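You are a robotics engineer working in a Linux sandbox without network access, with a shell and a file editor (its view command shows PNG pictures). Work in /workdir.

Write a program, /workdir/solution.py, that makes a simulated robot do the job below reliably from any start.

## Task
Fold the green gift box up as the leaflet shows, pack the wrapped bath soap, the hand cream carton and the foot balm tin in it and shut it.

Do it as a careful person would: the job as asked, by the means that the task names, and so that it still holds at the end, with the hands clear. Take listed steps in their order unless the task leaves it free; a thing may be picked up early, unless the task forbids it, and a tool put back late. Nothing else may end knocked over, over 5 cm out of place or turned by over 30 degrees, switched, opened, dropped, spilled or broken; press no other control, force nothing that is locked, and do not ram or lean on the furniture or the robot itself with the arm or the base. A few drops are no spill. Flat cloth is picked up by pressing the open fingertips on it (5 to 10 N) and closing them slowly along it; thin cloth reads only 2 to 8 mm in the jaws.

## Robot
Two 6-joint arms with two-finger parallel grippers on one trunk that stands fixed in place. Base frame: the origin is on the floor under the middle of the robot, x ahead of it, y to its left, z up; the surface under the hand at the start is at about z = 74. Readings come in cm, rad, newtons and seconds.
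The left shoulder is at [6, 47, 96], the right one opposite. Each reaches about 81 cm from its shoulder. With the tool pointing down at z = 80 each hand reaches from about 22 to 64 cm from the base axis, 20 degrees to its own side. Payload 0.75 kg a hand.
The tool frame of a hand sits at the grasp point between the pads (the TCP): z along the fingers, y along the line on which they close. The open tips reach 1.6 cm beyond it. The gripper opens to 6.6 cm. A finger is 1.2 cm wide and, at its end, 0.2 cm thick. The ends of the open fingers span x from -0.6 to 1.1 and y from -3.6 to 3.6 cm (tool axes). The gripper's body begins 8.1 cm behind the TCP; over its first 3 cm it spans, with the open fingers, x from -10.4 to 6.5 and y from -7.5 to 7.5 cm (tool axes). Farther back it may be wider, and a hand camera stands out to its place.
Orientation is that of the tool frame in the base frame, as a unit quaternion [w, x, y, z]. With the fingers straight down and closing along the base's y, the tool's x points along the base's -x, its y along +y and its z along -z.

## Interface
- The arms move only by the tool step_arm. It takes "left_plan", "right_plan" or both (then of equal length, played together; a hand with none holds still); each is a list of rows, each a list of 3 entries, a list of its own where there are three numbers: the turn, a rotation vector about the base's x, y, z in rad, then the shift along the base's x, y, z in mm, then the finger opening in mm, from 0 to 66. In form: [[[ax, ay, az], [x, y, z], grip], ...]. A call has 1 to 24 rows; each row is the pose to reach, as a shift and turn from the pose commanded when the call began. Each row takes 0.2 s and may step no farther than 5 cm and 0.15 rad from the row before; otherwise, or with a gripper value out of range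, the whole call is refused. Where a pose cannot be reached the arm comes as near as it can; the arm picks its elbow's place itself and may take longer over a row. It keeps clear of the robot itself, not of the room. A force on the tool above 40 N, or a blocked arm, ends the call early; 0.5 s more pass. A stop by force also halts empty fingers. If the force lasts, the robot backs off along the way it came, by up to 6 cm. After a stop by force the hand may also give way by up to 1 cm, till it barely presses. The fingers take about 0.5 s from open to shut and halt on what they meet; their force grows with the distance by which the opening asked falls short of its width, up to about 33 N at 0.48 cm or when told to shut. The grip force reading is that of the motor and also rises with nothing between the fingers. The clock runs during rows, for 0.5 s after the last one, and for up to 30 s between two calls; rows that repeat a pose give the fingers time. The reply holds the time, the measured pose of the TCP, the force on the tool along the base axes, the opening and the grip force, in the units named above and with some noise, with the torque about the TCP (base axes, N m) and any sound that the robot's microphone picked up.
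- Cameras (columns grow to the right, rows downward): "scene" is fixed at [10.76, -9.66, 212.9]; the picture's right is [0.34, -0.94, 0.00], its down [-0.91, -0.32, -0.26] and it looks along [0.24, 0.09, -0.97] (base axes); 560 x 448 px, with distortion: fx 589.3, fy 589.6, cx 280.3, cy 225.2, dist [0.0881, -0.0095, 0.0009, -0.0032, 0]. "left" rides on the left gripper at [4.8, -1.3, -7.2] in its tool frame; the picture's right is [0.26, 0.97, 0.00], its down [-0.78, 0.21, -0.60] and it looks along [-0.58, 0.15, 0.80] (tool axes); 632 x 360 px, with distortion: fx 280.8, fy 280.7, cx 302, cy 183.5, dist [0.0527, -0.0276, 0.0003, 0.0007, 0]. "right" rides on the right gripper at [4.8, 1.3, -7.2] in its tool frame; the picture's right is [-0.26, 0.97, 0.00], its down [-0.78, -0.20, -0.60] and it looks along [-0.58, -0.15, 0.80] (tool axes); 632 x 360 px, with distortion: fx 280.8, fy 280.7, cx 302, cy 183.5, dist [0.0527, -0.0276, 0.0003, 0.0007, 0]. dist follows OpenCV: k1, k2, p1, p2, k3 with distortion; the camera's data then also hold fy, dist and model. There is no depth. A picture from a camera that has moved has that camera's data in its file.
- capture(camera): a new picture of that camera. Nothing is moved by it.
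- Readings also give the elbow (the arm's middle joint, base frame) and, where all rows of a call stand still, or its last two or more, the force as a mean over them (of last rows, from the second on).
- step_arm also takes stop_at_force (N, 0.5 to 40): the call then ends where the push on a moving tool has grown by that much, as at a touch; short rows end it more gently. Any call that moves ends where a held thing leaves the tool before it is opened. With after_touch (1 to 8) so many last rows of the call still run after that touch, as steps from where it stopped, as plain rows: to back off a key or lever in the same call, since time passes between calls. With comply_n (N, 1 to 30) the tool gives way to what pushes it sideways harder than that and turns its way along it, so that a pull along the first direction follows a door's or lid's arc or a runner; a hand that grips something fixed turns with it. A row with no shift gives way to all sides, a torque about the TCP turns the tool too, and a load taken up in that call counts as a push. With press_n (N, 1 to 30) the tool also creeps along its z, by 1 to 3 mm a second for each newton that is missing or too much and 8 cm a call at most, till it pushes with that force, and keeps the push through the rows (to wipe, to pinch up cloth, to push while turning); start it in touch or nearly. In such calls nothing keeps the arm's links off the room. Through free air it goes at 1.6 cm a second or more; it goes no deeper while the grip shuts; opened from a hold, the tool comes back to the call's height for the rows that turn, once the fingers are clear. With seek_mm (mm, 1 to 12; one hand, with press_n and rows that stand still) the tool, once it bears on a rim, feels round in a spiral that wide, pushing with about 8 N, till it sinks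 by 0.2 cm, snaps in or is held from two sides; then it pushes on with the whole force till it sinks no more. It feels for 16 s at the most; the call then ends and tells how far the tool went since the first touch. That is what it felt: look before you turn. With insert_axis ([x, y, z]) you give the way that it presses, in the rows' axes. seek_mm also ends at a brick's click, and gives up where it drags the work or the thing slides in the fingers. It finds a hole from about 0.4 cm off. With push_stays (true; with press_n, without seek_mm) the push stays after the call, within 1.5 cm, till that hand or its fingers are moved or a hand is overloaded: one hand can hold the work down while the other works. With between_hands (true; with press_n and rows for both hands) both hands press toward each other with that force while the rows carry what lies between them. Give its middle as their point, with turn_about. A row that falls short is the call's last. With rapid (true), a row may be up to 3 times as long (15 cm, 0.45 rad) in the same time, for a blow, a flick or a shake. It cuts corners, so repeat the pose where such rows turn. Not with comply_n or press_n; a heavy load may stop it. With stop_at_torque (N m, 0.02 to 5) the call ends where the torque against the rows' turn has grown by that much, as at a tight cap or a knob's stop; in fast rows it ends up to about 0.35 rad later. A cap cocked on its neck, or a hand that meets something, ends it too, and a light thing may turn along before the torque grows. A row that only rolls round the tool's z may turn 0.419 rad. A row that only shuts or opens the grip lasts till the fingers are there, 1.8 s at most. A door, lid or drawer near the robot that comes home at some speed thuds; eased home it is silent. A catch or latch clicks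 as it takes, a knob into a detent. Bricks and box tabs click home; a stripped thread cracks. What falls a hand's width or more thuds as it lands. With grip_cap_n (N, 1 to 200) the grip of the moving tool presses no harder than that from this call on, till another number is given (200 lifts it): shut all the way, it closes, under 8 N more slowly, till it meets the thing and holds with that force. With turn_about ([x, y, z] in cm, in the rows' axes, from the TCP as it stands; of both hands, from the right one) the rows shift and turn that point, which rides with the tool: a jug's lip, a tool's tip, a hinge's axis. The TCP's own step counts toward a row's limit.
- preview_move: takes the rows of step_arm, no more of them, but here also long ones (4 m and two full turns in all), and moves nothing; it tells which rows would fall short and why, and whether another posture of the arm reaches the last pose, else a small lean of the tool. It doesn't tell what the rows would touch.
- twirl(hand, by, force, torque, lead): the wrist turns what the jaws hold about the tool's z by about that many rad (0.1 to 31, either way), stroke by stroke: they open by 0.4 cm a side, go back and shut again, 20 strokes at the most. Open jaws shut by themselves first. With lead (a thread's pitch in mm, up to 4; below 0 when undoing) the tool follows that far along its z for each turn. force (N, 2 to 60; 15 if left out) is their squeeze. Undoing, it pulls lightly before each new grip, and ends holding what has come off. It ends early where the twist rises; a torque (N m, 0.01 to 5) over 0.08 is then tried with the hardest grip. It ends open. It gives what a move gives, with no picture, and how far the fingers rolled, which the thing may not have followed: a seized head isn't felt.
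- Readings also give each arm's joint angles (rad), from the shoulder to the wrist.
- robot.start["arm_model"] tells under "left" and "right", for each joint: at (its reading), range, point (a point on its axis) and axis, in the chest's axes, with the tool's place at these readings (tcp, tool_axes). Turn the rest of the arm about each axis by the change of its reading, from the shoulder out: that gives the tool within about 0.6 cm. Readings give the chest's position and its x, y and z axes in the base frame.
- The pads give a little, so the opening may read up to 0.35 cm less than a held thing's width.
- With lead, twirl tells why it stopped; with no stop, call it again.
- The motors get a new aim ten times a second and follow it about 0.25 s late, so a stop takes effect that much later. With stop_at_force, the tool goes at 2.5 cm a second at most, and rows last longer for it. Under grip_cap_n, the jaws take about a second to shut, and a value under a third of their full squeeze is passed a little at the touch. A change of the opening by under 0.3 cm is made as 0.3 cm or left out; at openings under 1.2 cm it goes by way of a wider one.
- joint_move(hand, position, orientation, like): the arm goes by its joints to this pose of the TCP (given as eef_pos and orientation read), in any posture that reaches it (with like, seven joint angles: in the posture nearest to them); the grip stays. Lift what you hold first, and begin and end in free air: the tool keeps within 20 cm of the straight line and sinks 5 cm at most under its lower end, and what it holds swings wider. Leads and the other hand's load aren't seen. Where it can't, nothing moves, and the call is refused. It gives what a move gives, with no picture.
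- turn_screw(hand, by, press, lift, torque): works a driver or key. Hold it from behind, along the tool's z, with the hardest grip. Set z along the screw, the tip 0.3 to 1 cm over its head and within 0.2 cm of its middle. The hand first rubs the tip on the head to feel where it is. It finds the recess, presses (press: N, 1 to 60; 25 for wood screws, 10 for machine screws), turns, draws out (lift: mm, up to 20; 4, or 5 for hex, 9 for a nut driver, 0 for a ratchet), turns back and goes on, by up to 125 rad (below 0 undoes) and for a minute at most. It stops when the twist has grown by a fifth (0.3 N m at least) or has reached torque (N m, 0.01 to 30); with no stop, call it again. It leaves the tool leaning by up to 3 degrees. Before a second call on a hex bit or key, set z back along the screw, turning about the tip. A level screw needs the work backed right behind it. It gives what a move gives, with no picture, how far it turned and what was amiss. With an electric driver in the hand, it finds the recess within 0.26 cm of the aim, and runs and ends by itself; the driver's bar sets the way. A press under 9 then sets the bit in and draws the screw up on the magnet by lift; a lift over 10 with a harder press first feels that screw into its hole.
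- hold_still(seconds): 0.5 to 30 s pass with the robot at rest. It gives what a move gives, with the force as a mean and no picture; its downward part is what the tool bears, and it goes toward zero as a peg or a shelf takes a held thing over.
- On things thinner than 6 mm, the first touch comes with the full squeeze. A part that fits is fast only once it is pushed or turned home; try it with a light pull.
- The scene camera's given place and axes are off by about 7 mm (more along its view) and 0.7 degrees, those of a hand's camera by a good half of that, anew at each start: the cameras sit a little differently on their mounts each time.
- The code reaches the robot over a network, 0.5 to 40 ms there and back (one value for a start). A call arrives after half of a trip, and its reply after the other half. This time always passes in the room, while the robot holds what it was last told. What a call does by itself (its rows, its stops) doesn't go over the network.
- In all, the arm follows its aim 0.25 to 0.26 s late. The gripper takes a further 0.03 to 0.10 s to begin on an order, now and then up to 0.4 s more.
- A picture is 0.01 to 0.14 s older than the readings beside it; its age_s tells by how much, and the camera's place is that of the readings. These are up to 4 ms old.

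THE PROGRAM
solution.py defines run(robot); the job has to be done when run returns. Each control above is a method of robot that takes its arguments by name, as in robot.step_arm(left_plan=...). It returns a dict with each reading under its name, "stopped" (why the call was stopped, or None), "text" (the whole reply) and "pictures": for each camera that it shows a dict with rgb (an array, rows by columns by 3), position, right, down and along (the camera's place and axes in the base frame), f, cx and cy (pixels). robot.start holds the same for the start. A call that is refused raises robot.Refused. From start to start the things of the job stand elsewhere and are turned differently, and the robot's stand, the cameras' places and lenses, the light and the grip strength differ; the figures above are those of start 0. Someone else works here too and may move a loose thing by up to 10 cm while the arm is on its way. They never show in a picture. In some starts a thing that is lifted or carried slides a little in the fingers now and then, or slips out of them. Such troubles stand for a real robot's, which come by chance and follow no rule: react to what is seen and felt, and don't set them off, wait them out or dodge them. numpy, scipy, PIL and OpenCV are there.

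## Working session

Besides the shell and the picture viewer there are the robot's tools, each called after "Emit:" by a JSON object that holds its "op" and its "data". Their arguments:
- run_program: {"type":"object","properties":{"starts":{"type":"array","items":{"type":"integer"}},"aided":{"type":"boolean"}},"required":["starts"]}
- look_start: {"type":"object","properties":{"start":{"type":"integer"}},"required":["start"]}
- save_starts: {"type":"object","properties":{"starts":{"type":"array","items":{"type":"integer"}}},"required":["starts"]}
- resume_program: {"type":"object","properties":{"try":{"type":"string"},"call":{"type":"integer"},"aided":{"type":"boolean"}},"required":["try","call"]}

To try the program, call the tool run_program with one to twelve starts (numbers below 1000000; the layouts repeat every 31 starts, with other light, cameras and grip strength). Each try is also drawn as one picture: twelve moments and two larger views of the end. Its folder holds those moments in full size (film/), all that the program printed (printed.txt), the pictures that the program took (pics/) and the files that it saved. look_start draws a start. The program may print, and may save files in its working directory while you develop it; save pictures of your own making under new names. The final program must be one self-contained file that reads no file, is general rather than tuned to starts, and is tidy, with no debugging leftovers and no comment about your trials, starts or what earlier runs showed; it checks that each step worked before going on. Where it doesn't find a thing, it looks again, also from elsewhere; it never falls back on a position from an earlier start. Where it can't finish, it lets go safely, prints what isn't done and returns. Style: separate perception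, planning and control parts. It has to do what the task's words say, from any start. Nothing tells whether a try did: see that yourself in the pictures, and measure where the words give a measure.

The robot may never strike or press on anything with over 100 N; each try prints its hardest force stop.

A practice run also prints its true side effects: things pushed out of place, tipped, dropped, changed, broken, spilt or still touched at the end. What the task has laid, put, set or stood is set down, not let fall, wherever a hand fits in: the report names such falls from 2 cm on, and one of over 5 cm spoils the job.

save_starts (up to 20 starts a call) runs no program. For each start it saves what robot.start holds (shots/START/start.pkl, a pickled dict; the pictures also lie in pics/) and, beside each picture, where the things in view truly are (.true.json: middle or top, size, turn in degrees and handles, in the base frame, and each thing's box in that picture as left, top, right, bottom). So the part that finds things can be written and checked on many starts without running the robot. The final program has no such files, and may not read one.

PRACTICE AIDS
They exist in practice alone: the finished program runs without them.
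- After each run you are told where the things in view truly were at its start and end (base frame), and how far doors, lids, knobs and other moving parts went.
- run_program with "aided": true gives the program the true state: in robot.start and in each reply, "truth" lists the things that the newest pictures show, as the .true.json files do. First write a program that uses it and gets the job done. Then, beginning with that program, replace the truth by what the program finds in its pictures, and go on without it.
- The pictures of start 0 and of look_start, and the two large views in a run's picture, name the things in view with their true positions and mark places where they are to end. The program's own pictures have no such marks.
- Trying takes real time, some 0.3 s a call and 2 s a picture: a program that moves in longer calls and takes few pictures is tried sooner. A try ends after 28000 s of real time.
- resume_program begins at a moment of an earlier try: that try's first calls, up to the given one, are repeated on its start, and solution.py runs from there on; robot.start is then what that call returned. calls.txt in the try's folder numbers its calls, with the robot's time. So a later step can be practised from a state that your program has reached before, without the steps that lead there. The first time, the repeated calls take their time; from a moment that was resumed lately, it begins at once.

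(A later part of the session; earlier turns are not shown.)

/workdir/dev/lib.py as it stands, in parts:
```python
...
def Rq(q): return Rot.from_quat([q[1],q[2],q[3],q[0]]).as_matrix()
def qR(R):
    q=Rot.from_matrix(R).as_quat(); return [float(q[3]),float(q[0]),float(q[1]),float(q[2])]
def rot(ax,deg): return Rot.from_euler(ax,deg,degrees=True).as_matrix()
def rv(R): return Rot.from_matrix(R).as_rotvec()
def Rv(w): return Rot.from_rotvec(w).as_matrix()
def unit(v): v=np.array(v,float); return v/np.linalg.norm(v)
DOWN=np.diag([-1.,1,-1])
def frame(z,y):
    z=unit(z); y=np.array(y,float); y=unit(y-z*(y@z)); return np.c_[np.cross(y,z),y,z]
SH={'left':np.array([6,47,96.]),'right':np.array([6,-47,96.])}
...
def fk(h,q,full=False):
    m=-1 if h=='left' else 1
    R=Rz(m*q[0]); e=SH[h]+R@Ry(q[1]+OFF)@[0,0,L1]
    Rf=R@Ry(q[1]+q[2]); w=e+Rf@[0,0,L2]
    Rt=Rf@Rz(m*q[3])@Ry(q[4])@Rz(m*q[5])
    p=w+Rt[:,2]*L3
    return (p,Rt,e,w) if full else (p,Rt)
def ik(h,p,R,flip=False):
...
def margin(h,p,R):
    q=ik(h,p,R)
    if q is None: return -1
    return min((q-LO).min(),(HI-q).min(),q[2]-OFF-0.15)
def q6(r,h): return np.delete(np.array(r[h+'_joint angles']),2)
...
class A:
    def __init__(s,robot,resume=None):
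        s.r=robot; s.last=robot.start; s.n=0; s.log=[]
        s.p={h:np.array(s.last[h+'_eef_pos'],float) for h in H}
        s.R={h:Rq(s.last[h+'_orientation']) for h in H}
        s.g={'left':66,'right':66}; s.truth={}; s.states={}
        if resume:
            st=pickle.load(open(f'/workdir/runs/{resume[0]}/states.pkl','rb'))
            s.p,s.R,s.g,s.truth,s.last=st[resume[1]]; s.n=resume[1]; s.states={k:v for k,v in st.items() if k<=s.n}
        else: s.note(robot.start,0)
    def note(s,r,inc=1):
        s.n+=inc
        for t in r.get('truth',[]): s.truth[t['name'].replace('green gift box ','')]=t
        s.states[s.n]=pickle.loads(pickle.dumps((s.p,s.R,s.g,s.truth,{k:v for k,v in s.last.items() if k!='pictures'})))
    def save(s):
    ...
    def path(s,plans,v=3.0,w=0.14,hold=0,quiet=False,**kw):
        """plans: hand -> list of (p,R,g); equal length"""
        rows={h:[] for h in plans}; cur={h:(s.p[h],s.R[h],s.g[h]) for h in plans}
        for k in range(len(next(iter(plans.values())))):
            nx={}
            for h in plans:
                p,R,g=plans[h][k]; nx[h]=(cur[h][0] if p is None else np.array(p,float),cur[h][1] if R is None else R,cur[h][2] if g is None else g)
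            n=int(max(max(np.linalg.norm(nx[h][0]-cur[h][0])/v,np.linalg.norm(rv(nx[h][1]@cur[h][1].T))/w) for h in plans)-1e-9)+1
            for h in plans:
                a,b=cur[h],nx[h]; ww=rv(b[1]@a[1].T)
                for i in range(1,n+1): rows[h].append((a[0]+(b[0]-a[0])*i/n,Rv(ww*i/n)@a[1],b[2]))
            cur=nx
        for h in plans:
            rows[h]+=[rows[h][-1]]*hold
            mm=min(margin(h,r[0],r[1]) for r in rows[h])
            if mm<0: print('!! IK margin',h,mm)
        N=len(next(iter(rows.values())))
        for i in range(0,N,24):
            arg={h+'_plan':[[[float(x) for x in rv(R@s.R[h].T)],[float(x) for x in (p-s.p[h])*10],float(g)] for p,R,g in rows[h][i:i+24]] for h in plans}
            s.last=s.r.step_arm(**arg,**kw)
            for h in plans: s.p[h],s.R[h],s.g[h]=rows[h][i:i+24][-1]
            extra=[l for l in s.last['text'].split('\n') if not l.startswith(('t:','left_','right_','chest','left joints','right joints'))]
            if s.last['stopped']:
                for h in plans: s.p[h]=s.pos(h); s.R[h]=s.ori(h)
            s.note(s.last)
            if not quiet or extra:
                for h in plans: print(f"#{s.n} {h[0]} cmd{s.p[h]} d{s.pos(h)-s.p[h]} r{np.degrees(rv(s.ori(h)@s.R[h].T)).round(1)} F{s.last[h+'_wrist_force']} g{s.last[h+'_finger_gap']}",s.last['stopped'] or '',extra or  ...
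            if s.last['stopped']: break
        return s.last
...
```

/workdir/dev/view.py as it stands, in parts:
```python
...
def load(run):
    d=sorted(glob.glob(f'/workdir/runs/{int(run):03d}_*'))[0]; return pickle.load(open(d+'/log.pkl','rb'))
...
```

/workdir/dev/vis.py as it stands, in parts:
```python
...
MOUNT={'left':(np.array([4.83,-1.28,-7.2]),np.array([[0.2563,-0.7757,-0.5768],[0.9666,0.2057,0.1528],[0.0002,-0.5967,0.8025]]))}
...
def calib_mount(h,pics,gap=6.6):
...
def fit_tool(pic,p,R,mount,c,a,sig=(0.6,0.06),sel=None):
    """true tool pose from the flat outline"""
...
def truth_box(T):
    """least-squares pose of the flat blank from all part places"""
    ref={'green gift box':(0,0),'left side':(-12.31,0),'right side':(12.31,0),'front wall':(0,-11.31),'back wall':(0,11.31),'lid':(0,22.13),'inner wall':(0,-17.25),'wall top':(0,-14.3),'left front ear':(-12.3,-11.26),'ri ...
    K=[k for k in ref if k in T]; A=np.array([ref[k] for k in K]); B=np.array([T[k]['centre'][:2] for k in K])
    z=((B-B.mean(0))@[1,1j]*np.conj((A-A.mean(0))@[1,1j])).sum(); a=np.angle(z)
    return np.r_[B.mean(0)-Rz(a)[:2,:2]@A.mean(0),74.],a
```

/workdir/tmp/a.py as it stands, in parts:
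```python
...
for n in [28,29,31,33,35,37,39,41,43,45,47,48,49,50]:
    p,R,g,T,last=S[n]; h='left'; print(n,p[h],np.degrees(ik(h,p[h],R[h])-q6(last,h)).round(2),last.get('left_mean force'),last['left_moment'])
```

Emit:
{"op": "run_program", "data": {"starts": [11]}}

```text
start 11: the program ran to its end; ended at 79 s after 55 calls; force stops 0; side effects: none; picture: runs/008_start11/film.png
truly, at the start (base frame, cm): green gift box middle [44.0, 5.3, 74.1], turned -17.0 degrees; wrapped bath soap middle [31.0, -33.9, 75.1], turned -1.0 degrees; green gift box inside top [44.0, 5.5, 74.3], turned -17.0 degrees; hand cream carton middle [45.4, -21.4, 75.1], turned -162.0 degrees; foot balm tin middle [42.1, -38.8, 75.1], turned -55.0 degrees; green gift box left side middle [32.2, 8.9, 74.1], turned to 0.0 degrees (shut 90.0, open 0.0); green gift box left front ear middle [28.9, -1.8, 74.1], turned to -0.0 degrees (shut 90.0, open 0.0); green gift box front wall middle [40.6, -5.5, 74.1], turned to -0.0 degrees (shut 90.0, open 0.0); green gift box wall top middle [39.8, -8.4, 74.1], turned to -0.0 degrees (shut 90.0, open 0.0); green gift box left back ear middle [35.5, 19.7, 74.1], turned to 0.0 degrees (shut 90.0, open 0.0); green gift box inner wall middle [38.9, -11.2, 74.1], turned to -0.0 degrees (shut 90.0, open 0.0); green gift box back wall middle [47.3, 16.1, 74.1], turned to -0.0 degrees (shut 90.0, open 0.0); green gift box right side middle [55.7, 1.7, 74.1], turned to 0.0 degrees (shut 90.0, open 0.0); green gift box right front ear middle [52.4, -9.0, 74.1], turned to -0.0 degrees (shut 90.0, open 0.0); green gift box right back ear middle [59.0, 12.5, 74.1], turned to 0.0 degrees (shut 90.0, open 0.0); green gift box left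 lid wing middle [39.8, 30.1, 74.1], turned to 0.0 degrees (shut 90.0, open 0.0)
truly, at the end (base frame, cm): green gift box middle [44.0, 5.3, 74.1], turned -17.0 degrees; wrapped bath soap middle [31.0, -33.9, 75.1], turned -1.0 degrees; green gift box inside top [44.0, 5.5, 74.3], turned -17.0 degrees; hand cream carton middle [45.4, -21.4, 75.1], turned -162.0 degrees; foot balm tin middle [42.1, -38.8, 75.1], turned -55.0 degrees; green gift box left side middle [32.2, 8.9, 74.1], turned to 0.0 degrees (shut 90.0, open 0.0); green gift box front wall middle [40.6, -5.5, 74.1], turned to -0.0 degrees (shut 90.0, open 0.0); green gift box left front ear middle [28.9, -1.8, 74.1], turned to -0.0 degrees (shut 90.0, open 0.0); green gift box wall top middle [39.8, -8.4, 74.1], turned to -0.0 degrees (shut 90.0, open 0.0); green gift box inner wall middle [38.9, -11.2, 74.1], turned to -0.0 degrees (shut 90.0, open 0.0); green gift box back wall middle [47.3, 16.1, 74.1], turned to -0.0 degrees (shut 90.0, open 0.0); green gift box left back ear middle [35.5, 19.7, 74.1], turned to 0.0 degrees (shut 90.0, open 0.0); green gift box right side middle [55.7, 1.7, 74.1], turned to 0.0 degrees (shut 90.0, open 0.0); green gift box right front ear middle [52.4, -9.0, 74.1], turned to -0.0 degrees (shut 90.0, open 0.0); green gift box right back ear middle [59.0, 12.5, 74.1], turned to 0.0 degrees (shut 90.0, open 0.0); green gift box lid middle [50.4, 26.5, 74.1], turned to 0.0 degrees (shut 90.0, open 0.0)
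truly, parts that move: green gift box left side turns from 90 (shut) to 0 (open) degrees: 0 at the start, 0 to 0 on the way, 0 at the end; green gift box left front ear turns from 90 (shut) to 0 (open) degrees: -0 at the start, -0 to -0 on the way, -0 at the end; green gift box front wall turns from 90 (shut) to 0 (open) degrees: -0 at the start, -0 to -0 on the way, -0 at the end; green gift box wall top turns from 90 (shut) to 0 (open) degrees: -0 at the start, -0 to -0 on the way, -0 at the end; green gift box left back ear turns from 90 (shut) to 0 (open) degrees: 0 at the start, 0 to 0 on the way, 0 at the end; green gift box inner wall turns from 90 (shut) to 0 (open) degrees: -0 at the start, -0 to -0 on the way, -0 at the end; green gift box back wall turns from 90 (shut) to 0 (open) degrees: -0 at the start, -0 to -0 on the way, -0 at the end; green gift box right side turns from 90 (shut) to 0 (open) degrees: 0 at the start, 0 to 0 on the way, 0 at the end
-1.23]
hold 7.9 [-0.12 -1.95  0.14 -0.   -0.51 -0.43] [-0.4   0.26 -1.49] [2.97, -3.82, -1.36]
j0 - 11.0 [-0.35 -1.95  0.14 -0.11 -0.39  0.14] [-0.53  0.17 -1.44] [0.39, -0.32, -1.67]
j0 + 14.1 [ 0.16 -1.89 -0.15  0.   -0.28  0.03] [-0.26  0.51 -1.52] [1.32, -1.87, -1.58]
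j1 - 17.2 [ 0.16 -2.29 -0.26 -0.   -0.28  0.03] [-0.34  0.65 -1.82] [0.88, -1.32, -2.38]
j1 + 20.3 [ 0.16 -0.74 -0.26 -0.11  0.01  0.03] [-0.14  0.3  -0.7 ] [-1.38, 1.56, 0.93]
j2 - 23.3 [ 0.16 -0.74 -0.83 -0.11 -0.11 -0.03] [-0.44  0.61 -0.97] [-1.61, 2.99, -0.38]
j2 + 26.4 [ 0.05 -0.74 -0.03 -0.11  0.01 -0.03] [-0.08  0.22 -0.64] [0.8, -1.19, 0.94]
j3 - 28.7 [ 0.05 -0.74 -0.26  0.11  0.01  0.03] [-0.12  0.28 -0.69] [0.85, -0.16, 1.12]
j3 + 31.0 [ 0.05 -0.86 -0.32 -0.11  0.01  0.14] [-0.2   0.29 -0.74] [-0.13, -0.14, 0.55]
j4 - 33.3 [ 0.05 -0.86 -0.43  0.    0.01  0.14] [-0.26  0.39 -0.82] [0.41, 0.27, 0.14]
j4 + 35.5 [ 0.05 -0.86 -0.43  0.   -0.11  0.14] [-0.27  0.41 -0.83] [0.14, -0.05, -0.14]
j5 - 37.8 [ 0.05 -0.86 -0.43 -0.17 -0.16  0.03] [-0.32  0.39 -0.81] [-2.68, 2.37, -0.17]
j5 + 40.1 [ 0.05 -0.86 -0.43 -0.11 -0.39  0.37] [-0.35  0.44 -0.82] [-1.93, 2.48, 0.1]
#29 jm l d[-0.18  0.56 -0.98] r[ 1.3  1.  -0. ]
jm 41.4 [ 0.23 -0.78 -0.68 -0.11 -0.28  0.32] [-0.18  0.56 -0.98] None
hold 42.7 [ 0.23 -0.84 -0.45 -0.11 -0.4   0.32] [-0.16  0.52 -0.97] [-3.84, 5.41, 0.29]
hold 46.5 [ 0.12 -0.96 -0.39 -0.11 -0.4   0.32] [-0.16  0.46 -0.98] [-3.28, 4.92, 0.3]
j0 - 49.5 [-0.17 -1.07  0.01 -0.11 -0.45  0.04] [-0.35  0.22 -0.95] [-0.54, 1.08, 0.17]
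j0 + 52.6 [ 0.12 -1.07 -0.56 -0.11  0.12  0.04] [-0.16  0.42 -1.22] [1.45, -1.26, 0.0]
j1 - 55.7 [ 0.12 -2.27 -0.39  0.   -0.05 -0.08] [-0.31  0.61 -2.21] [2.74, -3.11, -1.41]
j1 + 58.8 [ 0.12 -0.67 -0.85  0.   -0.05 -0.08] [-0.26  0.53 -1.  ] [-2.09, 3.24, 0.34]
j2 - 61.9 [ 0.12 -0.78 -0.68  0.    0.    0.15] [-0.19  0.46 -1.04] [-3.67, 5.06, 0.1]
j2 + 64.9 [ 0.12 -0.84 -0.16  0.11 -0.05  0.15] [-0.08  0.29 -0.86] [1.37, -1.82, 1.06]
j3 - 67.2 [ 0.06 -0.84 -0.39 -0.   -0.17 -0.14] [-0.16  0.36 -0.96] [0.56, -0.01, 1.23]
j3 + 69.5 [ 0.06 -0.96 -0.27  0.29 -0.28 -0.08] [-0.12  0.45 -0.95] [-1.61, 2.69, 0.02]
j4 - 71.8 [ 0.06 -0.96 -0.27 -0.11 -0.57 -0.14] [-0.29  0.47 -0.98] [-2.3, 3.2, 0.7]
j4 + 74.1 [ 0.06 -0.96 -0.39  0.    0.23 -0.14] [-0.14  0.28 -1.04] [-0.5, 0.59, 0.35]
j5 - 76.3 [ 0.06 -0.96 -0.39  0.17 -0.05 -0.25] [-0.16  0.41 -1.04] [-1.89, 2.06, 0.22]
j5 + 78.6 [ 0.06 -0.96 -0.39  0.11 -0.05  0.32] [-0.16  0.4  -1.04] [-1.7, 2.31, -0.09]
```

```bash
cd /workdir; cat runs/008*/printed.txt | head -18
```

```text
start 1.4 [ 0.   -0.07  0.05  0.02 -0.21  0.06] [-0.03  0.06  0.03] [-1.55, 2.75, -1.16]
#2 jm l d[-0.37  0.2  -1.51] r[1.7 1.5 0.4]
jm 2.9 [-0.12 -2.18  0.37 -0.   -0.56 -0.55] [-0.37  0.2  -1.51] None
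hold 4.2 [-0.12 -2.06  0.25 -0.   -0.51 -0.55] [-0.39  0.24 -1.5 ] [3.43, -4.38, -1.23]
hold 7.9 [-0.12 -1.95  0.14 -0.   -0.51 -0.43] [-0.4   0.26 -1.49] [2.97, -3.82, -1.36]
j0 - 11.0 [-0.35 -1.95  0.14 -0.11 -0.39  0.14] [-0.53  0.17 -1.44] [0.39, -0.32, -1.67]
j0 + 14.1 [ 0.16 -1.89 -0.15  0.   -0.28  0.03] [-0.26  0.51 -1.52] [1.32, -1.87, -1.58]
j1 - 17.2 [ 0.16 -2.29 -0.26 -0.   -0.28  0.03] [-0.34  0.65 -1.82] [0.88, -1.32, -2.38]
j1 + 20.3 [ 0.16 -0.74 -0.26 -0.11  0.01  0.03] [-0.14  0.3  -0.7 ] [-1.38, 1.56, 0.93]
j2 - 23.3 [ 0.16 -0.74 -0.83 -0.11 -0.11 -0.03] [-0.44  0.61 -0.97] [-1.61, 2.99, -0.38]
j2 + 26.4 [ 0.05 -0.74 -0.03 -0.11  0.01 -0.03] [-0.08  0.22 -0.64] [0.8, -1.19, 0.94]
j3 - 28.7 [ 0.05 -0.74 -0.26  0.11  0.01  0.03] [-0.12  0.28 -0.69] [0.85, -0.16, 1.12]
j3 + 31.0 [ 0.05 -0.86 -0.32 -0.11  0.01  0.14] [-0.2   0.29 -0.74] [-0.13, -0.14, 0.55]
j4 - 33.3 [ 0.05 -0.86 -0.43  0.    0.01  0.14] [-0.26  0.39 -0.82] [0.41, 0.27, 0.14]
j4 + 35.5 [ 0.05 -0.86 -0.43  0.   -0.11  0.14] [-0.27  0.41 -0.83] [0.14, -0.05, -0.14]
j5 - 37.8 [ 0.05 -0.86 -0.43 -0.17 -0.16  0.03] [-0.32  0.39 -0.81] [-2.68, 2.37, -0.17]
j5 + 40.1 [ 0.05 -0.86 -0.43 -0.11 -0.39  0.37] [-0.35  0.44 -0.82] [-1.93, 2.48, 0.1]
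#29 jm l d[-0.18  0.56 -0.98] r[ 1.3  1.  -0. ]
```

```bash
cd /workdir; cat > dev/ctl.py <<'E'
from lib import *
from vis import *
SAG=np.radians([0,-1.5,-0.42,0,-0.1,0]); BAND=np.radians([0.2,0.72,0.35,0.05,0.1,0.15])
TIPZ=1.6; TIPX=0.33
def tip(side,g):
    """fingertip (pad side, middle) in tool axes; side +1/-1/0"""
    return np.array([TIPX,side*g/20,TIPZ])
class Ctl:
    KEYS=('cmd','goal','g','off','bias','dir','mount','truth','last','n','mem')
    def __init__(s,robot,resume=None):
        s.r=robot; s.log=[]; s.states={}; s.trace=[]
        if resume:
            import glob
            d=sorted(glob.glob(f'/workdir/runs/{resume[0]}*'))[0]
            st=pickle.load(open(d+'/states.pkl','rb'))
            for k,v in pickle.loads(st[resume[1]]).items(): setattr(s,k,v)
            s.states={k:v for k,v in st.items() if k<=s.n}
            s.last=robot.start
            for t in robot.start.get('truth',[]): s.truth[t['name'].replace('green gift box ','')]=t
            return
        s.last=robot.start; s.n=0; s.truth={}; s.mem={}
        s.off={h:np.zeros(6) for h in H}; s.bias={h:np.zeros(6) for h in H}; s.dir={h:np.zeros(6) for h in H}
        s.mount=dict(MOUNT); s.g={h:66 for h in H}
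        s.goal={h:s.pose(h) for h in H}; s.cmd={h:fk(h,s.qread(h)+SAG) for h in H}
        s.note(robot.start,0)
    def note(s,r,inc=1):
        s.n+=inc
        for t in r.get('truth',[]): s.truth[t['name'].replace('green gift box ','')]=dict(t,n=s.n)
        s.snap()
    def snap(s):
        d={k:getattr(s,k) for k in s.KEYS}; d['last']={k:v for k,v in s.last.items() if k not in('pictures','truth')}; s.states[s.n]=pickle.dumps(d)
    def save(s):
        s.snap(); pickle.dump(s.states,open('states.pkl','wb')); pickle.dump(s.log,open('log.pkl','wb')); pickle.dump(s.trace,open('trace.pkl','wb'))
    def qread(s,h):
        q=ik(h,np.array(s.last[h+'_eef_pos']),Rq(s.last[h+'_orientation'])); q0=q6(s.last,h)
        return q if q is not None and np.abs(q-q0).max()<0.03 else q0
    def pose(s,h): return fk(h,s.qread(h)+s.off[h])
    def at(s,h,pt): p,R=s.pose(h); return p+R@pt
    def force(s,h): return np.array(s.last.get(h+'_mean force',s.last[h+'_wrist_force']))
    def jm(s,h,p,R):
        q=ik(h,p,R)-s.off[h]+SAG; pc,Rc=fk(h,q)
        s.last=s.r.joint_move(hand=h,position=[float(x) for x in pc],orientation=qR(Rc),like=[float(x) for x in np.insert(q,2,0)])
        s.cmd[h]=(pc,Rc); s.goal[h]=(np.array(p,float),R); s.bias[h][:]=0; s.dir[h][:]=0; s.note(s.last)
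    def path(s,plans,v=3.0,w=0.12,hold=1,quiet=False,fric=1.0,tag='',**kw):
        rows={h:[] for h in plans}; cur={h:(*s.goal[h],s.g[h]) for h in plans}
        for k in range(len(next(iter(plans.values())))):
            nx={}
            for h in plans:
                p,R,g=plans[h][k]; nx[h]=(cur[h][0] if p is None else np.array(p,float),cur[h][1] if R is None else R,cur[h][2] if g is None else g)
            n=int(max(max(np.linalg.norm(nx[h][0]-cur[h][0])/v,np.linalg.norm(rv(nx[h][1]@cur[h][1].T))/w) for h in plans)-1e-9)+1
            for h in plans:
                a,b=cur[h],nx[h]; ww=rv(b[1]@a[1].T)
                for i in range(1,n+1): rows[h].append((a[0]+(b[0]-a[0])*i/n,Rv(ww*i/n)@a[1],b[2]))
            cur=nx
        cm={h:[] for h in plans}
        for h in plans:
            rows[h]+=[rows[h][-1]]*hold; q0=ik(h,*s.goal[h])
            for p,R,g in rows[h]:
                q=ik(h,p,R)
                if q is None or margin(h,p,R)<0: s.save(); raise RuntimeError(f'unreachable {h} {p} {q}')
                s.dir[h]=np.clip(s.dir[h]+(q-q0)/0.002,-1,1); q0=q
                cm[h].append(fk(h,q-s.off[h]+SAG+s.bias[h]+fric*BAND*s.dir[h]))
        N=len(next(iter(rows.values())))
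        for i in range(0,N,24):
            arg={h+'_plan':[[[float(x) for x in rv(R@s.cmd[h][1].T)],[float(x) for x in (p-s.cmd[h][0])*10],float(r[2])] for (p,R),r in zip(cm[h][i:i+24],rows[h][i:i+24])] for h in plans}
            s.last=s.r.step_arm(**arg,**kw)
            for h in plans: s.cmd[h]=cm[h][i:i+24][-1]; r=rows[h][i:i+24][-1]; s.goal[h]=r[:2]; s.g[h]=r[2]
            extra=[l for l in s.last['text'].split('\n') if not l.startswith(('t:','left_','right_','chest','left joints','right joints'))]
            if s.last['stopped']:
                for h in plans: s.cmd[h]=fk(h,s.qread(h)+SAG); s.goal[h]=s.pose(h); s.bias[h][:]=0
            s.note(s.last)
            for h in plans: s.trace.append((s.n,h,ik(h,*s.cmd[h]),s.qread(h),s.dir[h].copy(),s.force(h)))
            if (not quiet and i+24>=N) or extra:
                for h in plans:
                    p,R=s.pose(h); print(f"#{s.n} {tag} {h[0]} d{p-s.goal[h][0]} r{np.degrees(rv(R@s.goal[h][1].T)).round(1)} F{s.force(h).round(0)} g{s.last[h+'_finger_gap']}/{s.last[h+'_grasp_force']}",s.last['stopped'] or '',extra or '')
            if s.last['stopped']: break
        return s.last
    def go(s,h,p=None,R=None,g=None,pt=None,**kw):
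        if pt is not None: p=np.array(p)-(s.goal[h][1] if R is None else R)@pt
        return s.path({h:[(p,R,g)]},**kw)
    def settle(s,h,tol=0.12,tries=3):
        for i in range(tries):
            if np.linalg.norm(s.pose(h)[0]-s.goal[h][0])<tol: return
            e=ik(h,*s.goal[h])-s.off[h]-s.qread(h); s.bias[h]+=e
            d=np.where(np.abs(e)>0.0015,np.sign(e),s.dir[h]); s.dir[h]=d
            s.go(h,quiet=True)
    def cap(s,cam,tag=''):
        r=s.r.capture(camera=cam); s.note(r); pic=r['pictures'][cam]
        e=dict(tag=tag,n=s.n,cam=cam,pic=pic,q={h:s.qread(h) for h in H},off=dict(s.off),mount=dict(s.mount),last={k:v for k,v in s.last.items() if k not in('pictures','truth')},truth=dict(s.truth))
        s.log.append(e); return e
    def angles(s):
        return ' '.join(f"{''.join(w[0] for w in k.split())}={t['now']:.0f}{'' if t['n']==s.n else '?'}" for k,t in sorted(s.truth.items()) if 'now' in t and abs(t['now'])>0.5)
    def see(s,cam='scene',tag=''):
        s.cap(cam,tag); b=s.truth['green gift box']; print(f'  #{s.n} {tag}:',s.angles(),'| box',b['centre'],b['yaw'],b['tilt'])
    def calibrate(s,h,c,ang,n=6):
        """dev calibration against the true blank"""
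        sg=-1 if h=='left' else 1; E=[]; best=[]
        base=np.degrees(np.arctan2(*(c-SH[h])[1::-1]))
        for yaw,tx,ty,z in [(0,0,10,97),(50,-25,0,92),(-50,25,0,92),(-80*sg,-20*sg,-10,90),(20*sg,20*sg,-20,95),(-30*sg,0,-30,90)][:n]:
            R=rot('z',base)@rot('y',ty)@rot('x',tx)@rot('z',yaw)@DOWN; d=R@unit([-0.33,0,0.94]); t=np.r_[c[:2],74]+d*(z+7-74)/d[2]; p=t-R@[4.8,0,-7.2]
            for k in range(40):
                if margin(h,p,R)>0.12: break
                p=p+unit((SH[h]-p)*[1,1,0])
            (s.jm if not E else lambda *a:s.go(*a,quiet=True,hold=2))(h,p,R); E.append(s.cap(h,'cal'))
        m=calib_mount(h,[e['pic'] for e in E]); s.mount[h]=m[:2]; off=np.zeros(6)
        for it in range(2):
            D=[]
            for e in E:
                p,R=fk(h,e['q'][h]+off); r=fit_tool(e['pic'],p,R,m,c,ang,sig=(0.6,0.06) if it==0 else (0.4,0.02))
                if r and r['n']>30: D.append((e['q'][h],p+r['x'][:3],Rv(r['x'][3:])@R,r['sd']))
            def res(z):
                o=[z/np.radians([1.5,0.7,0.7,3,1,3])*0.3]
                for q,p,R,sd in D: a,b=fk(h,q+z); o.append(np.r_[a-p,rv(b@R.T)]/sd)
                return np.concatenate(o)
            r=least_squares(res,off,loss='soft_l1',f_scale=0.5); off=r.x
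        s.off[h]=off; s.goal[h]=s.pose(h); print('cal',h,len(D),np.degrees(off),round(r.cost,1),m[0]-MOUNT[h][0]); s.snap()
E
cat > solution.py <<'E'
import sys; sys.path.insert(0,'/workdir/dev')
from ctl import *
def run(robot):
    a=Ctl(robot); c,ang=truth_box(a.truth)
    a.jm('right',(28,-40,100),DOWN)
    a.calibrate('left',c,ang)
    a.go('left',(30,40,100),rot('z',-20)@DOWN)
    a.calibrate('right',c,ang)
    a.go('right',(28,-35,100),rot('z',20)@DOWN)
    a.see(); a.mem['box']=(c,ang); a.save()
E
```

```text
(no output)
```

Emit:
{"op": "run_program", "data": {"starts": [22], "aided": true}}

```text
start 22: the program crashed; ended at 29 s after 18 calls; force stops 0; side effects: none; picture: runs/009_start22/film.png
truly, at the start (base frame, cm): green gift box middle [35.9, 11.6, 74.1], turned -7.0 degrees; wrapped bath soap middle [56.9, -2.6, 75.1], turned 55.0 degrees; green gift box inside top [35.9, 11.8, 74.3], turned -7.0 degrees; hand cream carton middle [31.1, -14.1, 75.1], turned -154.0 degrees; foot balm tin middle [44.8, -19.7, 75.1], turned -39.0 degrees; green gift box left side middle [23.7, 13.1, 74.1], turned to 0.0 degrees (shut 90.0, open 0.0); green gift box back wall middle [37.2, 22.9, 74.1], turned to -0.0 degrees (shut 90.0, open 0.0); green gift box front wall middle [34.6, 0.4, 74.1], turned to -0.0 degrees (shut 90.0, open 0.0); green gift box left back ear middle [25.0, 24.2, 74.1], turned to 0.0 degrees (shut 90.0, open 0.0); green gift box left front ear middle [22.4, 1.9, 74.1], turned to -0.0 degrees (shut 90.0, open 0.0); green gift box right side middle [48.1, 10.2, 74.1], turned to 0.0 degrees (shut 90.0, open 0.0); green gift box wall top middle [34.2, -2.6, 74.1], turned to -0.0 degrees (shut 90.0, open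 0.0); green gift box inner wall middle [33.9, -5.5, 74.1], turned to -0.0 degrees (shut 90.0, open 0.0); green gift box right back ear middle [49.5, 21.3, 74.1], turned to 0.0 degrees (shut 90.0, open 0.0); green gift box right front ear middle [46.8, -1.0, 74.1], turned to -0.0 degrees (shut 90.0, open 0.0); green gift box lid middle [38.5, 33.6, 74.1], turned to 0.0 degrees (shut 90.0, open 0.0)
truly, at the end (base frame, cm): green gift box middle [35.9, 11.6, 74.1], turned -7.0 degrees; wrapped bath soap middle [56.9, -2.6, 75.1], turned 55.0 degrees; green gift box inside top [35.9, 11.8, 74.3], turned -7.0 degrees; hand cream carton middle [31.1, -14.1, 75.1], turned -154.0 degrees; foot balm tin middle [44.8, -19.7, 75.1], turned -39.0 degrees; green gift box left front ear middle [22.4, 1.9, 74.1], turned to -0.0 degrees (shut 90.0, open 0.0); green gift box left side middle [23.7, 13.1, 74.1], turned to 0.0 degrees (shut 90.0, open 0.0); green gift box front wall middle [34.6, 0.4, 74.1], turned to -0.0 degrees (shut 90.0, open 0.0); green gift box wall top middle [34.2, -2.6, 74.1], turned to -0.0 degrees (shut 90.0, open 0.0); green gift box inner wall middle [33.9, -5.5, 74.1], turned to -0.0 degrees (shut 90.0, open 0.0); green gift box left back ear middle [25.0, 24.2, 74.1], turned to 0.0 degrees (shut 90.0, open 0.0); green gift box back wall middle [37.2, 22.9, 74.1], turned to -0.0 degrees (shut 90.0, open 0.0); green gift box right front ear middle [46.8, -1.0, 74.1], turned to -0.0 degrees (shut 90.0, open 0.0); green gift box left lid wing middle [27.4, 35.2, 74.1], turned to 0.0 degrees (shut 90.0, open 0.0); green gift box right side middle [48.1, 10.2, 74.1], turned to 0.0 degrees (shut 90.0, open 0.0); green gift box lid flap middle [39.7, 43.9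, 74.1], turned to 0.0 degrees (shut 90.0, open 0.0)
truly, parts that move: green gift box left side turns from 90 (shut) to 0 (open) degrees: 0 at the start, 0 to 0 on the way, 0 at the end; green gift box back wall turns from 90 (shut) to 0 (open) degrees: -0 at the start, -0 to -0 on the way, -0 at the end; green gift box front wall turns from 90 (shut) to 0 (open) degrees: -0 at the start, -0 to -0 on the way, -0 at the end; green gift box left back ear turns from 90 (shut) to 0 (open) degrees: 0 at the start, 0 to 0 on the way, 0 at the end; green gift box left front ear turns from 90 (shut) to 0 (open) degrees: -0 at the start, -0 to -0 on the way, -0 at the end; green gift box right side turns from 90 (shut) to 0 (open) degrees: 0 at the start, 0 to 0 on the way, 0 at the end; green gift box wall top turns from 90 (shut) to 0 (open) degrees: -0 at the start, -0 to -0 on the way, -0 at the end; green gift box inner wall turns from 90 (shut) to 0 (open) degrees: -0 at the start, -0 to -0 on the way, -0 at the end
cal left 6 [ 1.09  0.47 -0.28 -2.23  0.12  1.63] 11.9 [ 0.02 -0.13 -0.06]
#14  l d[-0.15 -0.05  0.18] r[-0.2 -0.6  0. ] F[-3.  0. -1.] g6.6/0.1  
Traceback (most recent call last):
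  File "solution.py", line 8, in run
    a.calibrate('right',c,ang)
    ~~~~~~~~~~~^^^^^^^^^^^^^^^
  File "/workdir/dev/ctl.py", line 104, in calibrate
    (s.jm if not E else lambda *a:s.go(*a,quiet=True,hold=2))(h,p,R); E.append(s.cap(h,'cal'))
    ~~~~~~~~~~~~~~~~~~~~~~~~~~~~~~~~~~~~~~~~~~~~~~~~~~~~~~~~~^^^^^^^
  File "/workdir/dev/ctl.py", line 104, in <lambda>
    (s.jm if not E else lambda *a:s.go(*a,quiet=True,hold=2))(h,p,R); E.append(s.cap(h,'cal'))
                                  ~~~~^^^^^^^^^^^^^^^^^^^^^^
  File "/workdir/dev/ctl.py", line 80, in go
    return s.path({h:[(p,R,g)]},**kw)
           ~~~~~~^^^^^^^^^^^^^^^^^^^^
  File "/workdir/dev/ctl.py", line 60, in path
    if q is None or margin(h,p,R)<0: s.save(); raise RuntimeError(f'unreachable {h} {p} {q}')
                                               ^^^^^^^^^^^^^^^^^^^^^^^^^^^^^^^^^^^^^^^^^^^^^^
RuntimeError: unreachable right [28.85  4.64 90.92] [ 1.27  1.09  0.31 -0.34  1.87 -0.56]
```

```bash
cd /workdir; python3 - <<'E'
s=open('dev/ctl.py').read()
s=s.replace("fric=1.0,tag='',**kw):","fric=1.0,tag='',joint=False,**kw):")
s=s.replace("""            for h in plans:
                a,b=cur[h],nx[h]; ww=rv(b[1]@a[1].T)
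                for i in range(1,n+1): rows[h].append((a[0]+(b[0]-a[0])*i/n,Rv(ww*i/n)@a[1],b[2]))
""","""            if joint:
                Q={h:(ik(h,*cur[h][:2]),ik(h,*nx[h][:2])) for h in plans}
                for h in plans:
                    F=[fk(h,Q[h][0]+(Q[h][1]-Q[h][0])*t) for t in np.linspace(0,1,21)]
                    n=max(n,int(max(max(np.linalg.norm(a[0]-b[0])/v,np.linalg.norm(rv(a[1]@b[1].T))/w) for a,b in zip(F,F[1:]))*20)+1)
            for h in plans:
                a,b=cur[h],nx[h]; ww=rv(b[1]@a[1].T)
                for i in range(1,n+1): rows[h].append((*fk(h,Q[h][0]+(Q[h][1]-Q[h][0])*i/n),b[2]) if joint else (a[0]+(b[0]-a[0])*i/n,Rv(ww*i/n)@a[1],b[2]))
""")
s=s.replace("s.go(*a,quiet=True,hold=2)","s.go(*a,quiet=True,hold=2,joint=True)")
s=s.replace("margin(h,p,R)<0: s.save()","margin(h,p,R)<-0.01: s.save()")
s+='''
class Box:
    def __init__(s,c,a): s.c=np.r_[c[:2],74.]; s.a=a; s.R=Rz(a)
    def P(s,x,y,z=0): return s.c+s.R@[x,y,z]
    def D(s,x,y,z=0): return s.R@[x,y,z]
def aim(h,p,z,y,pt=np.zeros(3),pref=None):
    """tool frame with fingers along z, closing along +-y: the better reachable sign"""
    best=None
    for sg in ((1,-1) if pref is None else (pref,)):
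        R=frame(z,sg*np.array(y)); q=ik(h,p-R@pt,R); sc=-9 if q is None else -abs(q[5])
        if best is None or sc>best[0]: best=(sc,R,sg)
    return best[1],best[2]
def lean(d,deg):
    """fingers point down and by deg toward d"""
    return unit(d)*np.sin(np.radians(deg))-np.array([0,0,np.cos(np.radians(deg))])
'''
open('dev/ctl.py','w').write(s)
E
cat > solution.py <<'E'
import sys; sys.path.insert(0,'/workdir/dev')
from ctl import *
def run(robot):
  a=Ctl(robot)
  try:
    c,ang=truth_box(a.truth); B=Box(c,ang)
    a.jm('right',(28,-40,100),DOWN)
    a.calibrate('left',c,ang)
    a.go('left',(30,40,100),rot('z',-20)@DOWN,joint=True)
    a.calibrate('right',c,ang)
    a.go('right',(28,-25,95),rot('z',20)@DOWN,joint=True)
    a.see(); a.mem['box']=(c,ang); a.snap()
    R,_=aim('right',B.P(-2,-5),lean(B.D(0.4,1),45),B.D(1,-0.4))
    a.go('right',B.P(-2,-5,3),R,0,pt=tip(0,0),joint=True); a.settle('right')
    a.go('right',B.P(-2,-5,-0.4),pt=tip(0,0),v=1,tag='pin')
    R,sg=aim('left',B.P(12,2),lean(B.D(-1,0),12),B.D(1,0)); t=tip(sg,66)
    a.go('left',B.P(15.8,4,4),R,66,pt=t,joint=True); a.go('left',B.P(15.8,4,1),pt=t); a.settle('left')
    a.go('left',B.P(15.8,4,-0.1),pt=t,v=0.5,tag='down'); a.see('left','down')
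    a.go('left',B.P(14.4,4,-0.1),pt=t,v=0.5,tag='in'); a.see('left','in')
    for th in [5,12,25,45,70,90]:
        r=4.7; a.go('left',B.P(9.65+r*np.cos(np.radians(th)),4,r*np.sin(np.radians(th))),pt=t,v=0.5,tag=str(th)); a.see('left',str(th))
    a.see('right'); a.see()
    a.go('left',B.P(14,4,5),pt=t,v=1); a.see('left','free')
    a.go('left',hold=15); a.see('left','later')
  finally: a.save()
E
```

```text
(no output)
```

Emit:
{"op": "run_program", "data": {"starts": [22], "aided": true}}

```text
start 22: the program ran to its end; ended at 85 s after 59 calls; force stops 0; side effects: gb box is still touched; picture: runs/010_start22/film.png
truly, at the start (base frame, cm): green gift box middle [35.9, 11.6, 74.1], turned -7.0 degrees; wrapped bath soap middle [56.9, -2.6, 75.1], turned 55.0 degrees; green gift box inside top [35.9, 11.8, 74.3], turned -7.0 degrees; hand cream carton middle [31.1, -14.1, 75.1], turned -154.0 degrees; foot balm tin middle [44.8, -19.7, 75.1], turned -39.0 degrees; green gift box left side middle [23.7, 13.1, 74.1], turned to 0.0 degrees (shut 90.0, open 0.0); green gift box back wall middle [37.2, 22.9, 74.1], turned to -0.0 degrees (shut 90.0, open 0.0); green gift box front wall middle [34.6, 0.4, 74.1], turned to -0.0 degrees (shut 90.0, open 0.0); green gift box left back ear middle [25.0, 24.2, 74.1], turned to 0.0 degrees (shut 90.0, open 0.0); green gift box left front ear middle [22.4, 1.9, 74.1], turned to -0.0 degrees (shut 90.0, open 0.0); green gift box right side middle [48.1, 10.2, 74.1], turned to 0.0 degrees (shut 90.0, open 0.0); green gift box wall top middle [34.2, -2.6, 74.1], turned to -0.0 degrees (shut 90.0, open 0.0); green gift box inner wall middle [33.9, -5.5, 74.1], turned to -0.0 degrees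 (shut 90.0, open 0.0); green gift box right back ear middle [49.5, 21.3, 74.1], turned to 0.0 degrees (shut 90.0, open 0.0); green gift box right front ear middle [46.8, -1.0, 74.1], turned to -0.0 degrees (shut 90.0, open 0.0); green gift box lid middle [38.5, 33.6, 74.1], turned to 0.0 degrees (shut 90.0, open 0.0)
truly, at the end (base frame, cm): green gift box middle [35.7, 12.0, 74.1], turned -6.0 degrees; wrapped bath soap middle [56.9, -2.6, 75.1], turned 55.0 degrees; green gift box inside top [35.7, 12.2, 74.3], turned -6.0 degrees; hand cream carton middle [31.1, -14.1, 75.1], turned -154.0 degrees; foot balm tin middle [44.8, -19.7, 75.1], turned -39.0 degrees; green gift box front wall middle [34.6, 0.8, 74.1], turned to 0.0 degrees (shut 90.0, open 0.0); green gift box right side middle [47.9, 10.8, 74.2], turned to 1.3 degrees (shut 90.0, open 0.0); green gift box wall top middle [34.3, -2.2, 74.2], turned to -0.0 degrees (shut 90.0, open 0.0); green gift box right back ear middle [49.0, 22.0, 74.2], turned to 0.0 degrees (shut 90.0, open 0.0); green gift box left front ear middle [22.3, 2.0, 74.2], turned to 0.0 degrees (shut 90.0, open 0.0); green gift box inner wall middle [34.0, -5.1, 74.2], turned to -0.0 degrees (shut 90.0, open 0.0); green gift box left side middle [23.4, 13.2, 74.2], turned to 0.0 degrees (shut 90.0, open 0.0); green gift box right front ear middle [46.8, -0.4, 74.2], turned to 0.0 degrees (shut 90.0, open 0.0); green gift box back wall middle [36.8, 23.3, 74.1], turned to 0.0 degrees (shut 90.0, open 0.0); green gift box left back ear middle [24.5, 24.4, 74.2], turned to 0.0 degrees (shut 90.0, open 0.0); green gift box right lid wing middle [49.0, 33.3, 74.2], turned to 0.0 degrees (shut 90.0, open 0.0)
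truly, parts that move: green gift box left side turns from 90 (shut) to 0 (open) degrees: 0 at the start, 0 to 0 on the way, 0 at the end; green gift box back wall turns from 90 (shut) to 0 (open) degrees: -0 at the start, -0 to -0 on the way, 0 at the end; green gift box front wall turns from 90 (shut) to 0 (open) degrees: -0 at the start, -0 to -0 on the way, 0 at the end; green gift box left back ear turns from 90 (shut) to 0 (open) degrees: 0 at the start, 0 to 0 on the way, 0 at the end; green gift box left front ear turns from 90 (shut) to 0 (open) degrees: -0 at the start, -0 to -0 on the way, 0 at the end; green gift box right side turns from 90 (shut) to 0 (open) degrees: 0 at the start, 0 to 2.1 on the way, 1.3 at the end; green gift box wall top turns from 90 (shut) to 0 (open) degrees: -0 at the start, -0 to -0 on the way, -0 at the end; green gift box inner wall turns from 90 (shut) to 0 (open) degrees: -0 at the start, -0 to -0 on the way, -0 at the end
cal left 6 [ 0.93  0.28 -0.   -2.19 -0.12  1.5 ] 10.7 [ 0.02 -0.13 -0.06]
#14  l d[-0.2   0.04  0.19] r[-0.2 -0.6  0.3] F[-3.  0. -2.] g6.6/0.0  
cal right 6 [ 1.91  0.72 -0.59 -5.18 -0.49  0.55] 7.7 [-0.15 -0.18  0.68]
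#27  r d[-0.1   0.02  0.64] r[ 0.8 -1.   0.1] F[ 3.  3. -0.] g6.6/0.1  
  #28 :  | box [35.9, 11.6, 74.1] -7.0 0
#30  r d[ 0.13 -0.    0.2 ] r[ 0.1  0.3 -0.2] F[-2. -3.  2.] g0.0/25.3  
#32 pin r d[0.18 0.59 1.  ] r[ 1.3 -0.9  0.4] F[-1. -2.  8.] g0.0/24.6  
#33  l d[ 0.01 -0.18  0.16] r[ 0.1 -0.1 -0. ] F[-6.  5.  1.] g6.6/0.2  
#34  l d[ 0.02 -0.24  0.16] r[-0.1 -0.4  0. ] F[-0. -0.  2.] g6.6/0.0  
#38 down l d[-0.02  0.01 -0.01] r[-0.3 -0.6  0.2] F[2. 0. 5.] g6.6/0.0  
  #39 down:  | box [36.1, 11.9, 74.1] -7.0 0
#40 in l d[ 0.35  0.2  -0.01] r[-0.5 -0.7  0.4] F[ 9. -6. -2.] g6.6/0.0  
  #41 in:  | box [36.0, 12.0, 74.1] -6.0 0
#42 5 l d[ 0.21  0.36 -0.28] r[-0.3 -0.5  0.4] F[ 7. -4. -4.] g6.6/0.1  
  #43 5: rs=2 | box [35.8, 12.0, 74.1] -6.0 0
#44 12 l d[-0.15  0.02 -0.28] r[-0.1 -0.  -0.1] F[ 6. -4. -2.] g6.6/0.0  
  #45 12: rs=1 | box [35.7, 12.0, 74.1] -6.0 0
#46 25 l d[-0.11  0.07 -0.24] r[-0.2 -0.1 -0.1] F[ 6. -4. -2.] g6.6/0.1  
  #47 25: rs=1 | box [35.7, 12.0, 74.1] -6.0 0
#48 45 l d[-0.08  0.04 -0.21] r[-0.1 -0.  -0.1] F[ 5. -3. -2.] g6.6/0.2  
  #49 45: rs=1 | box [35.7, 12.0, 74.1] -6.0 0
#50 70 l d[-0.09  0.04 -0.16] r[-0.2 -0.2 -0.2] F[ 6. -4. -2.] g6.6/0.1  
  #51 70: rs=1 | box [35.7, 12.0, 74.1] -6.0 0
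#52 90 l d[-0.02  0.04 -0.09] r[-0.2 -0.2 -0.2] F[ 5. -5. -2.] g6.6/0.2  
  #53 90: rs=1 | box [35.7, 12.0, 74.1] -6.0 0
  #54 : rs=1 | box [35.7, 12.0, 74.1] -6.0 0
  #55 : rs=1 | box [35.7, 12.0, 74.1] -6.0 0
#56  l d[-0.16 -0.   -0.02] r[-0.1 -0.4  0.1] F[-6.  4.  0.] g6.6/0.1  
  #57 free: rs=1 | box [35.7, 12.0, 74.1] -6.0 0
#58  l d[-0.11 -0.   -0.02] r[-0.1 -0.4  0.1] F[-6.  4.  1.] g6.6/0.2  
  #59 later: rs=1 | box [35.7, 12.0, 74.1] -6.0 0
```

```bash
cd /workdir; python3 dev/view.py 10 "[13,14,15,16,21,22]" 3 1
```

```text
(no output)
```

View /workdir/tmp/v.png

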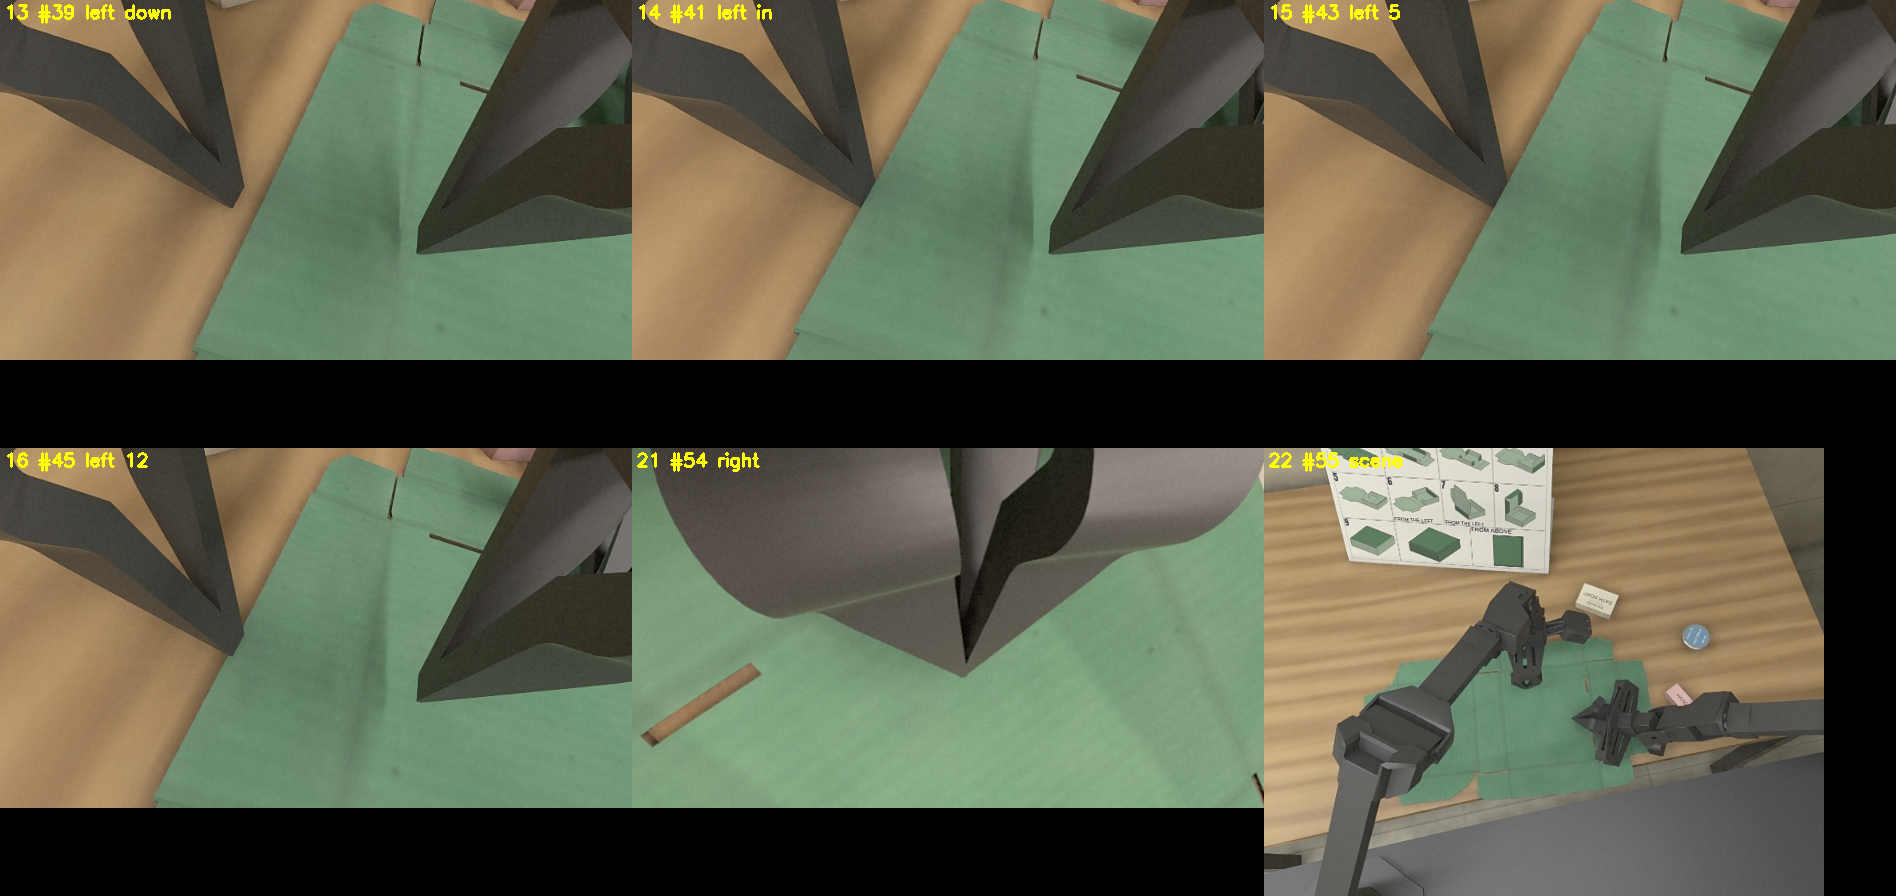

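```bash
cd /workdir; cat > solution.py <<'E'
import sys; sys.path.insert(0,'/workdir/dev')
from ctl import *
def run(robot):
  a=Ctl(robot,('010',28))
  try:
    c,ang=truth_box(a.truth); B=Box(c,ang)
    R,_=aim('right',B.P(-4,3),lean(B.D(0.3,1),45),B.D(1,-0.3))
    a.go('right',B.P(-4,2.6,3),R,0,pt=tip(0,0),joint=True); a.settle('right')
    a.go('right',B.P(-4,2.2,-0.5),pt=tip(0,0),v=1,tag='pin')
    R,sg=aim('left',B.P(12,2),lean(B.D(-1,0),14),B.D(1,0)); t=tip(sg,66)
    a.go('left',B.P(15.8,4,4),R,66,pt=t,joint=True); a.go('left',B.P(15.8,4,1),pt=t); a.settle('left')
    a.go('left',B.P(15.8,4,-0.1),pt=t,v=0.5,tag='down'); a.see('left','down')
    a.go('left',B.P(13.5,4,-0.1),pt=t,v=0.5,tag='in'); a.see('left','in')
    for th in [6,12,25,45,70,90]:
        r=5.3; t_=np.radians(th); a.go('left',B.P(9.65+r*np.cos(t_)-1.4*max(0,1-th/50),4,(r-0.8*min(1,th/45))*np.sin(t_)),pt=t,v=0.5,tag=str(th)); a.see('left',str(th))
    a.see('right'); a.see()
    a.go('left',B.P(14,4,5),pt=t,v=1); a.see('left','free')
    a.go('left',hold=15); a.see('left','later')
  finally: a.save()
E
```

```text
(no output)
```

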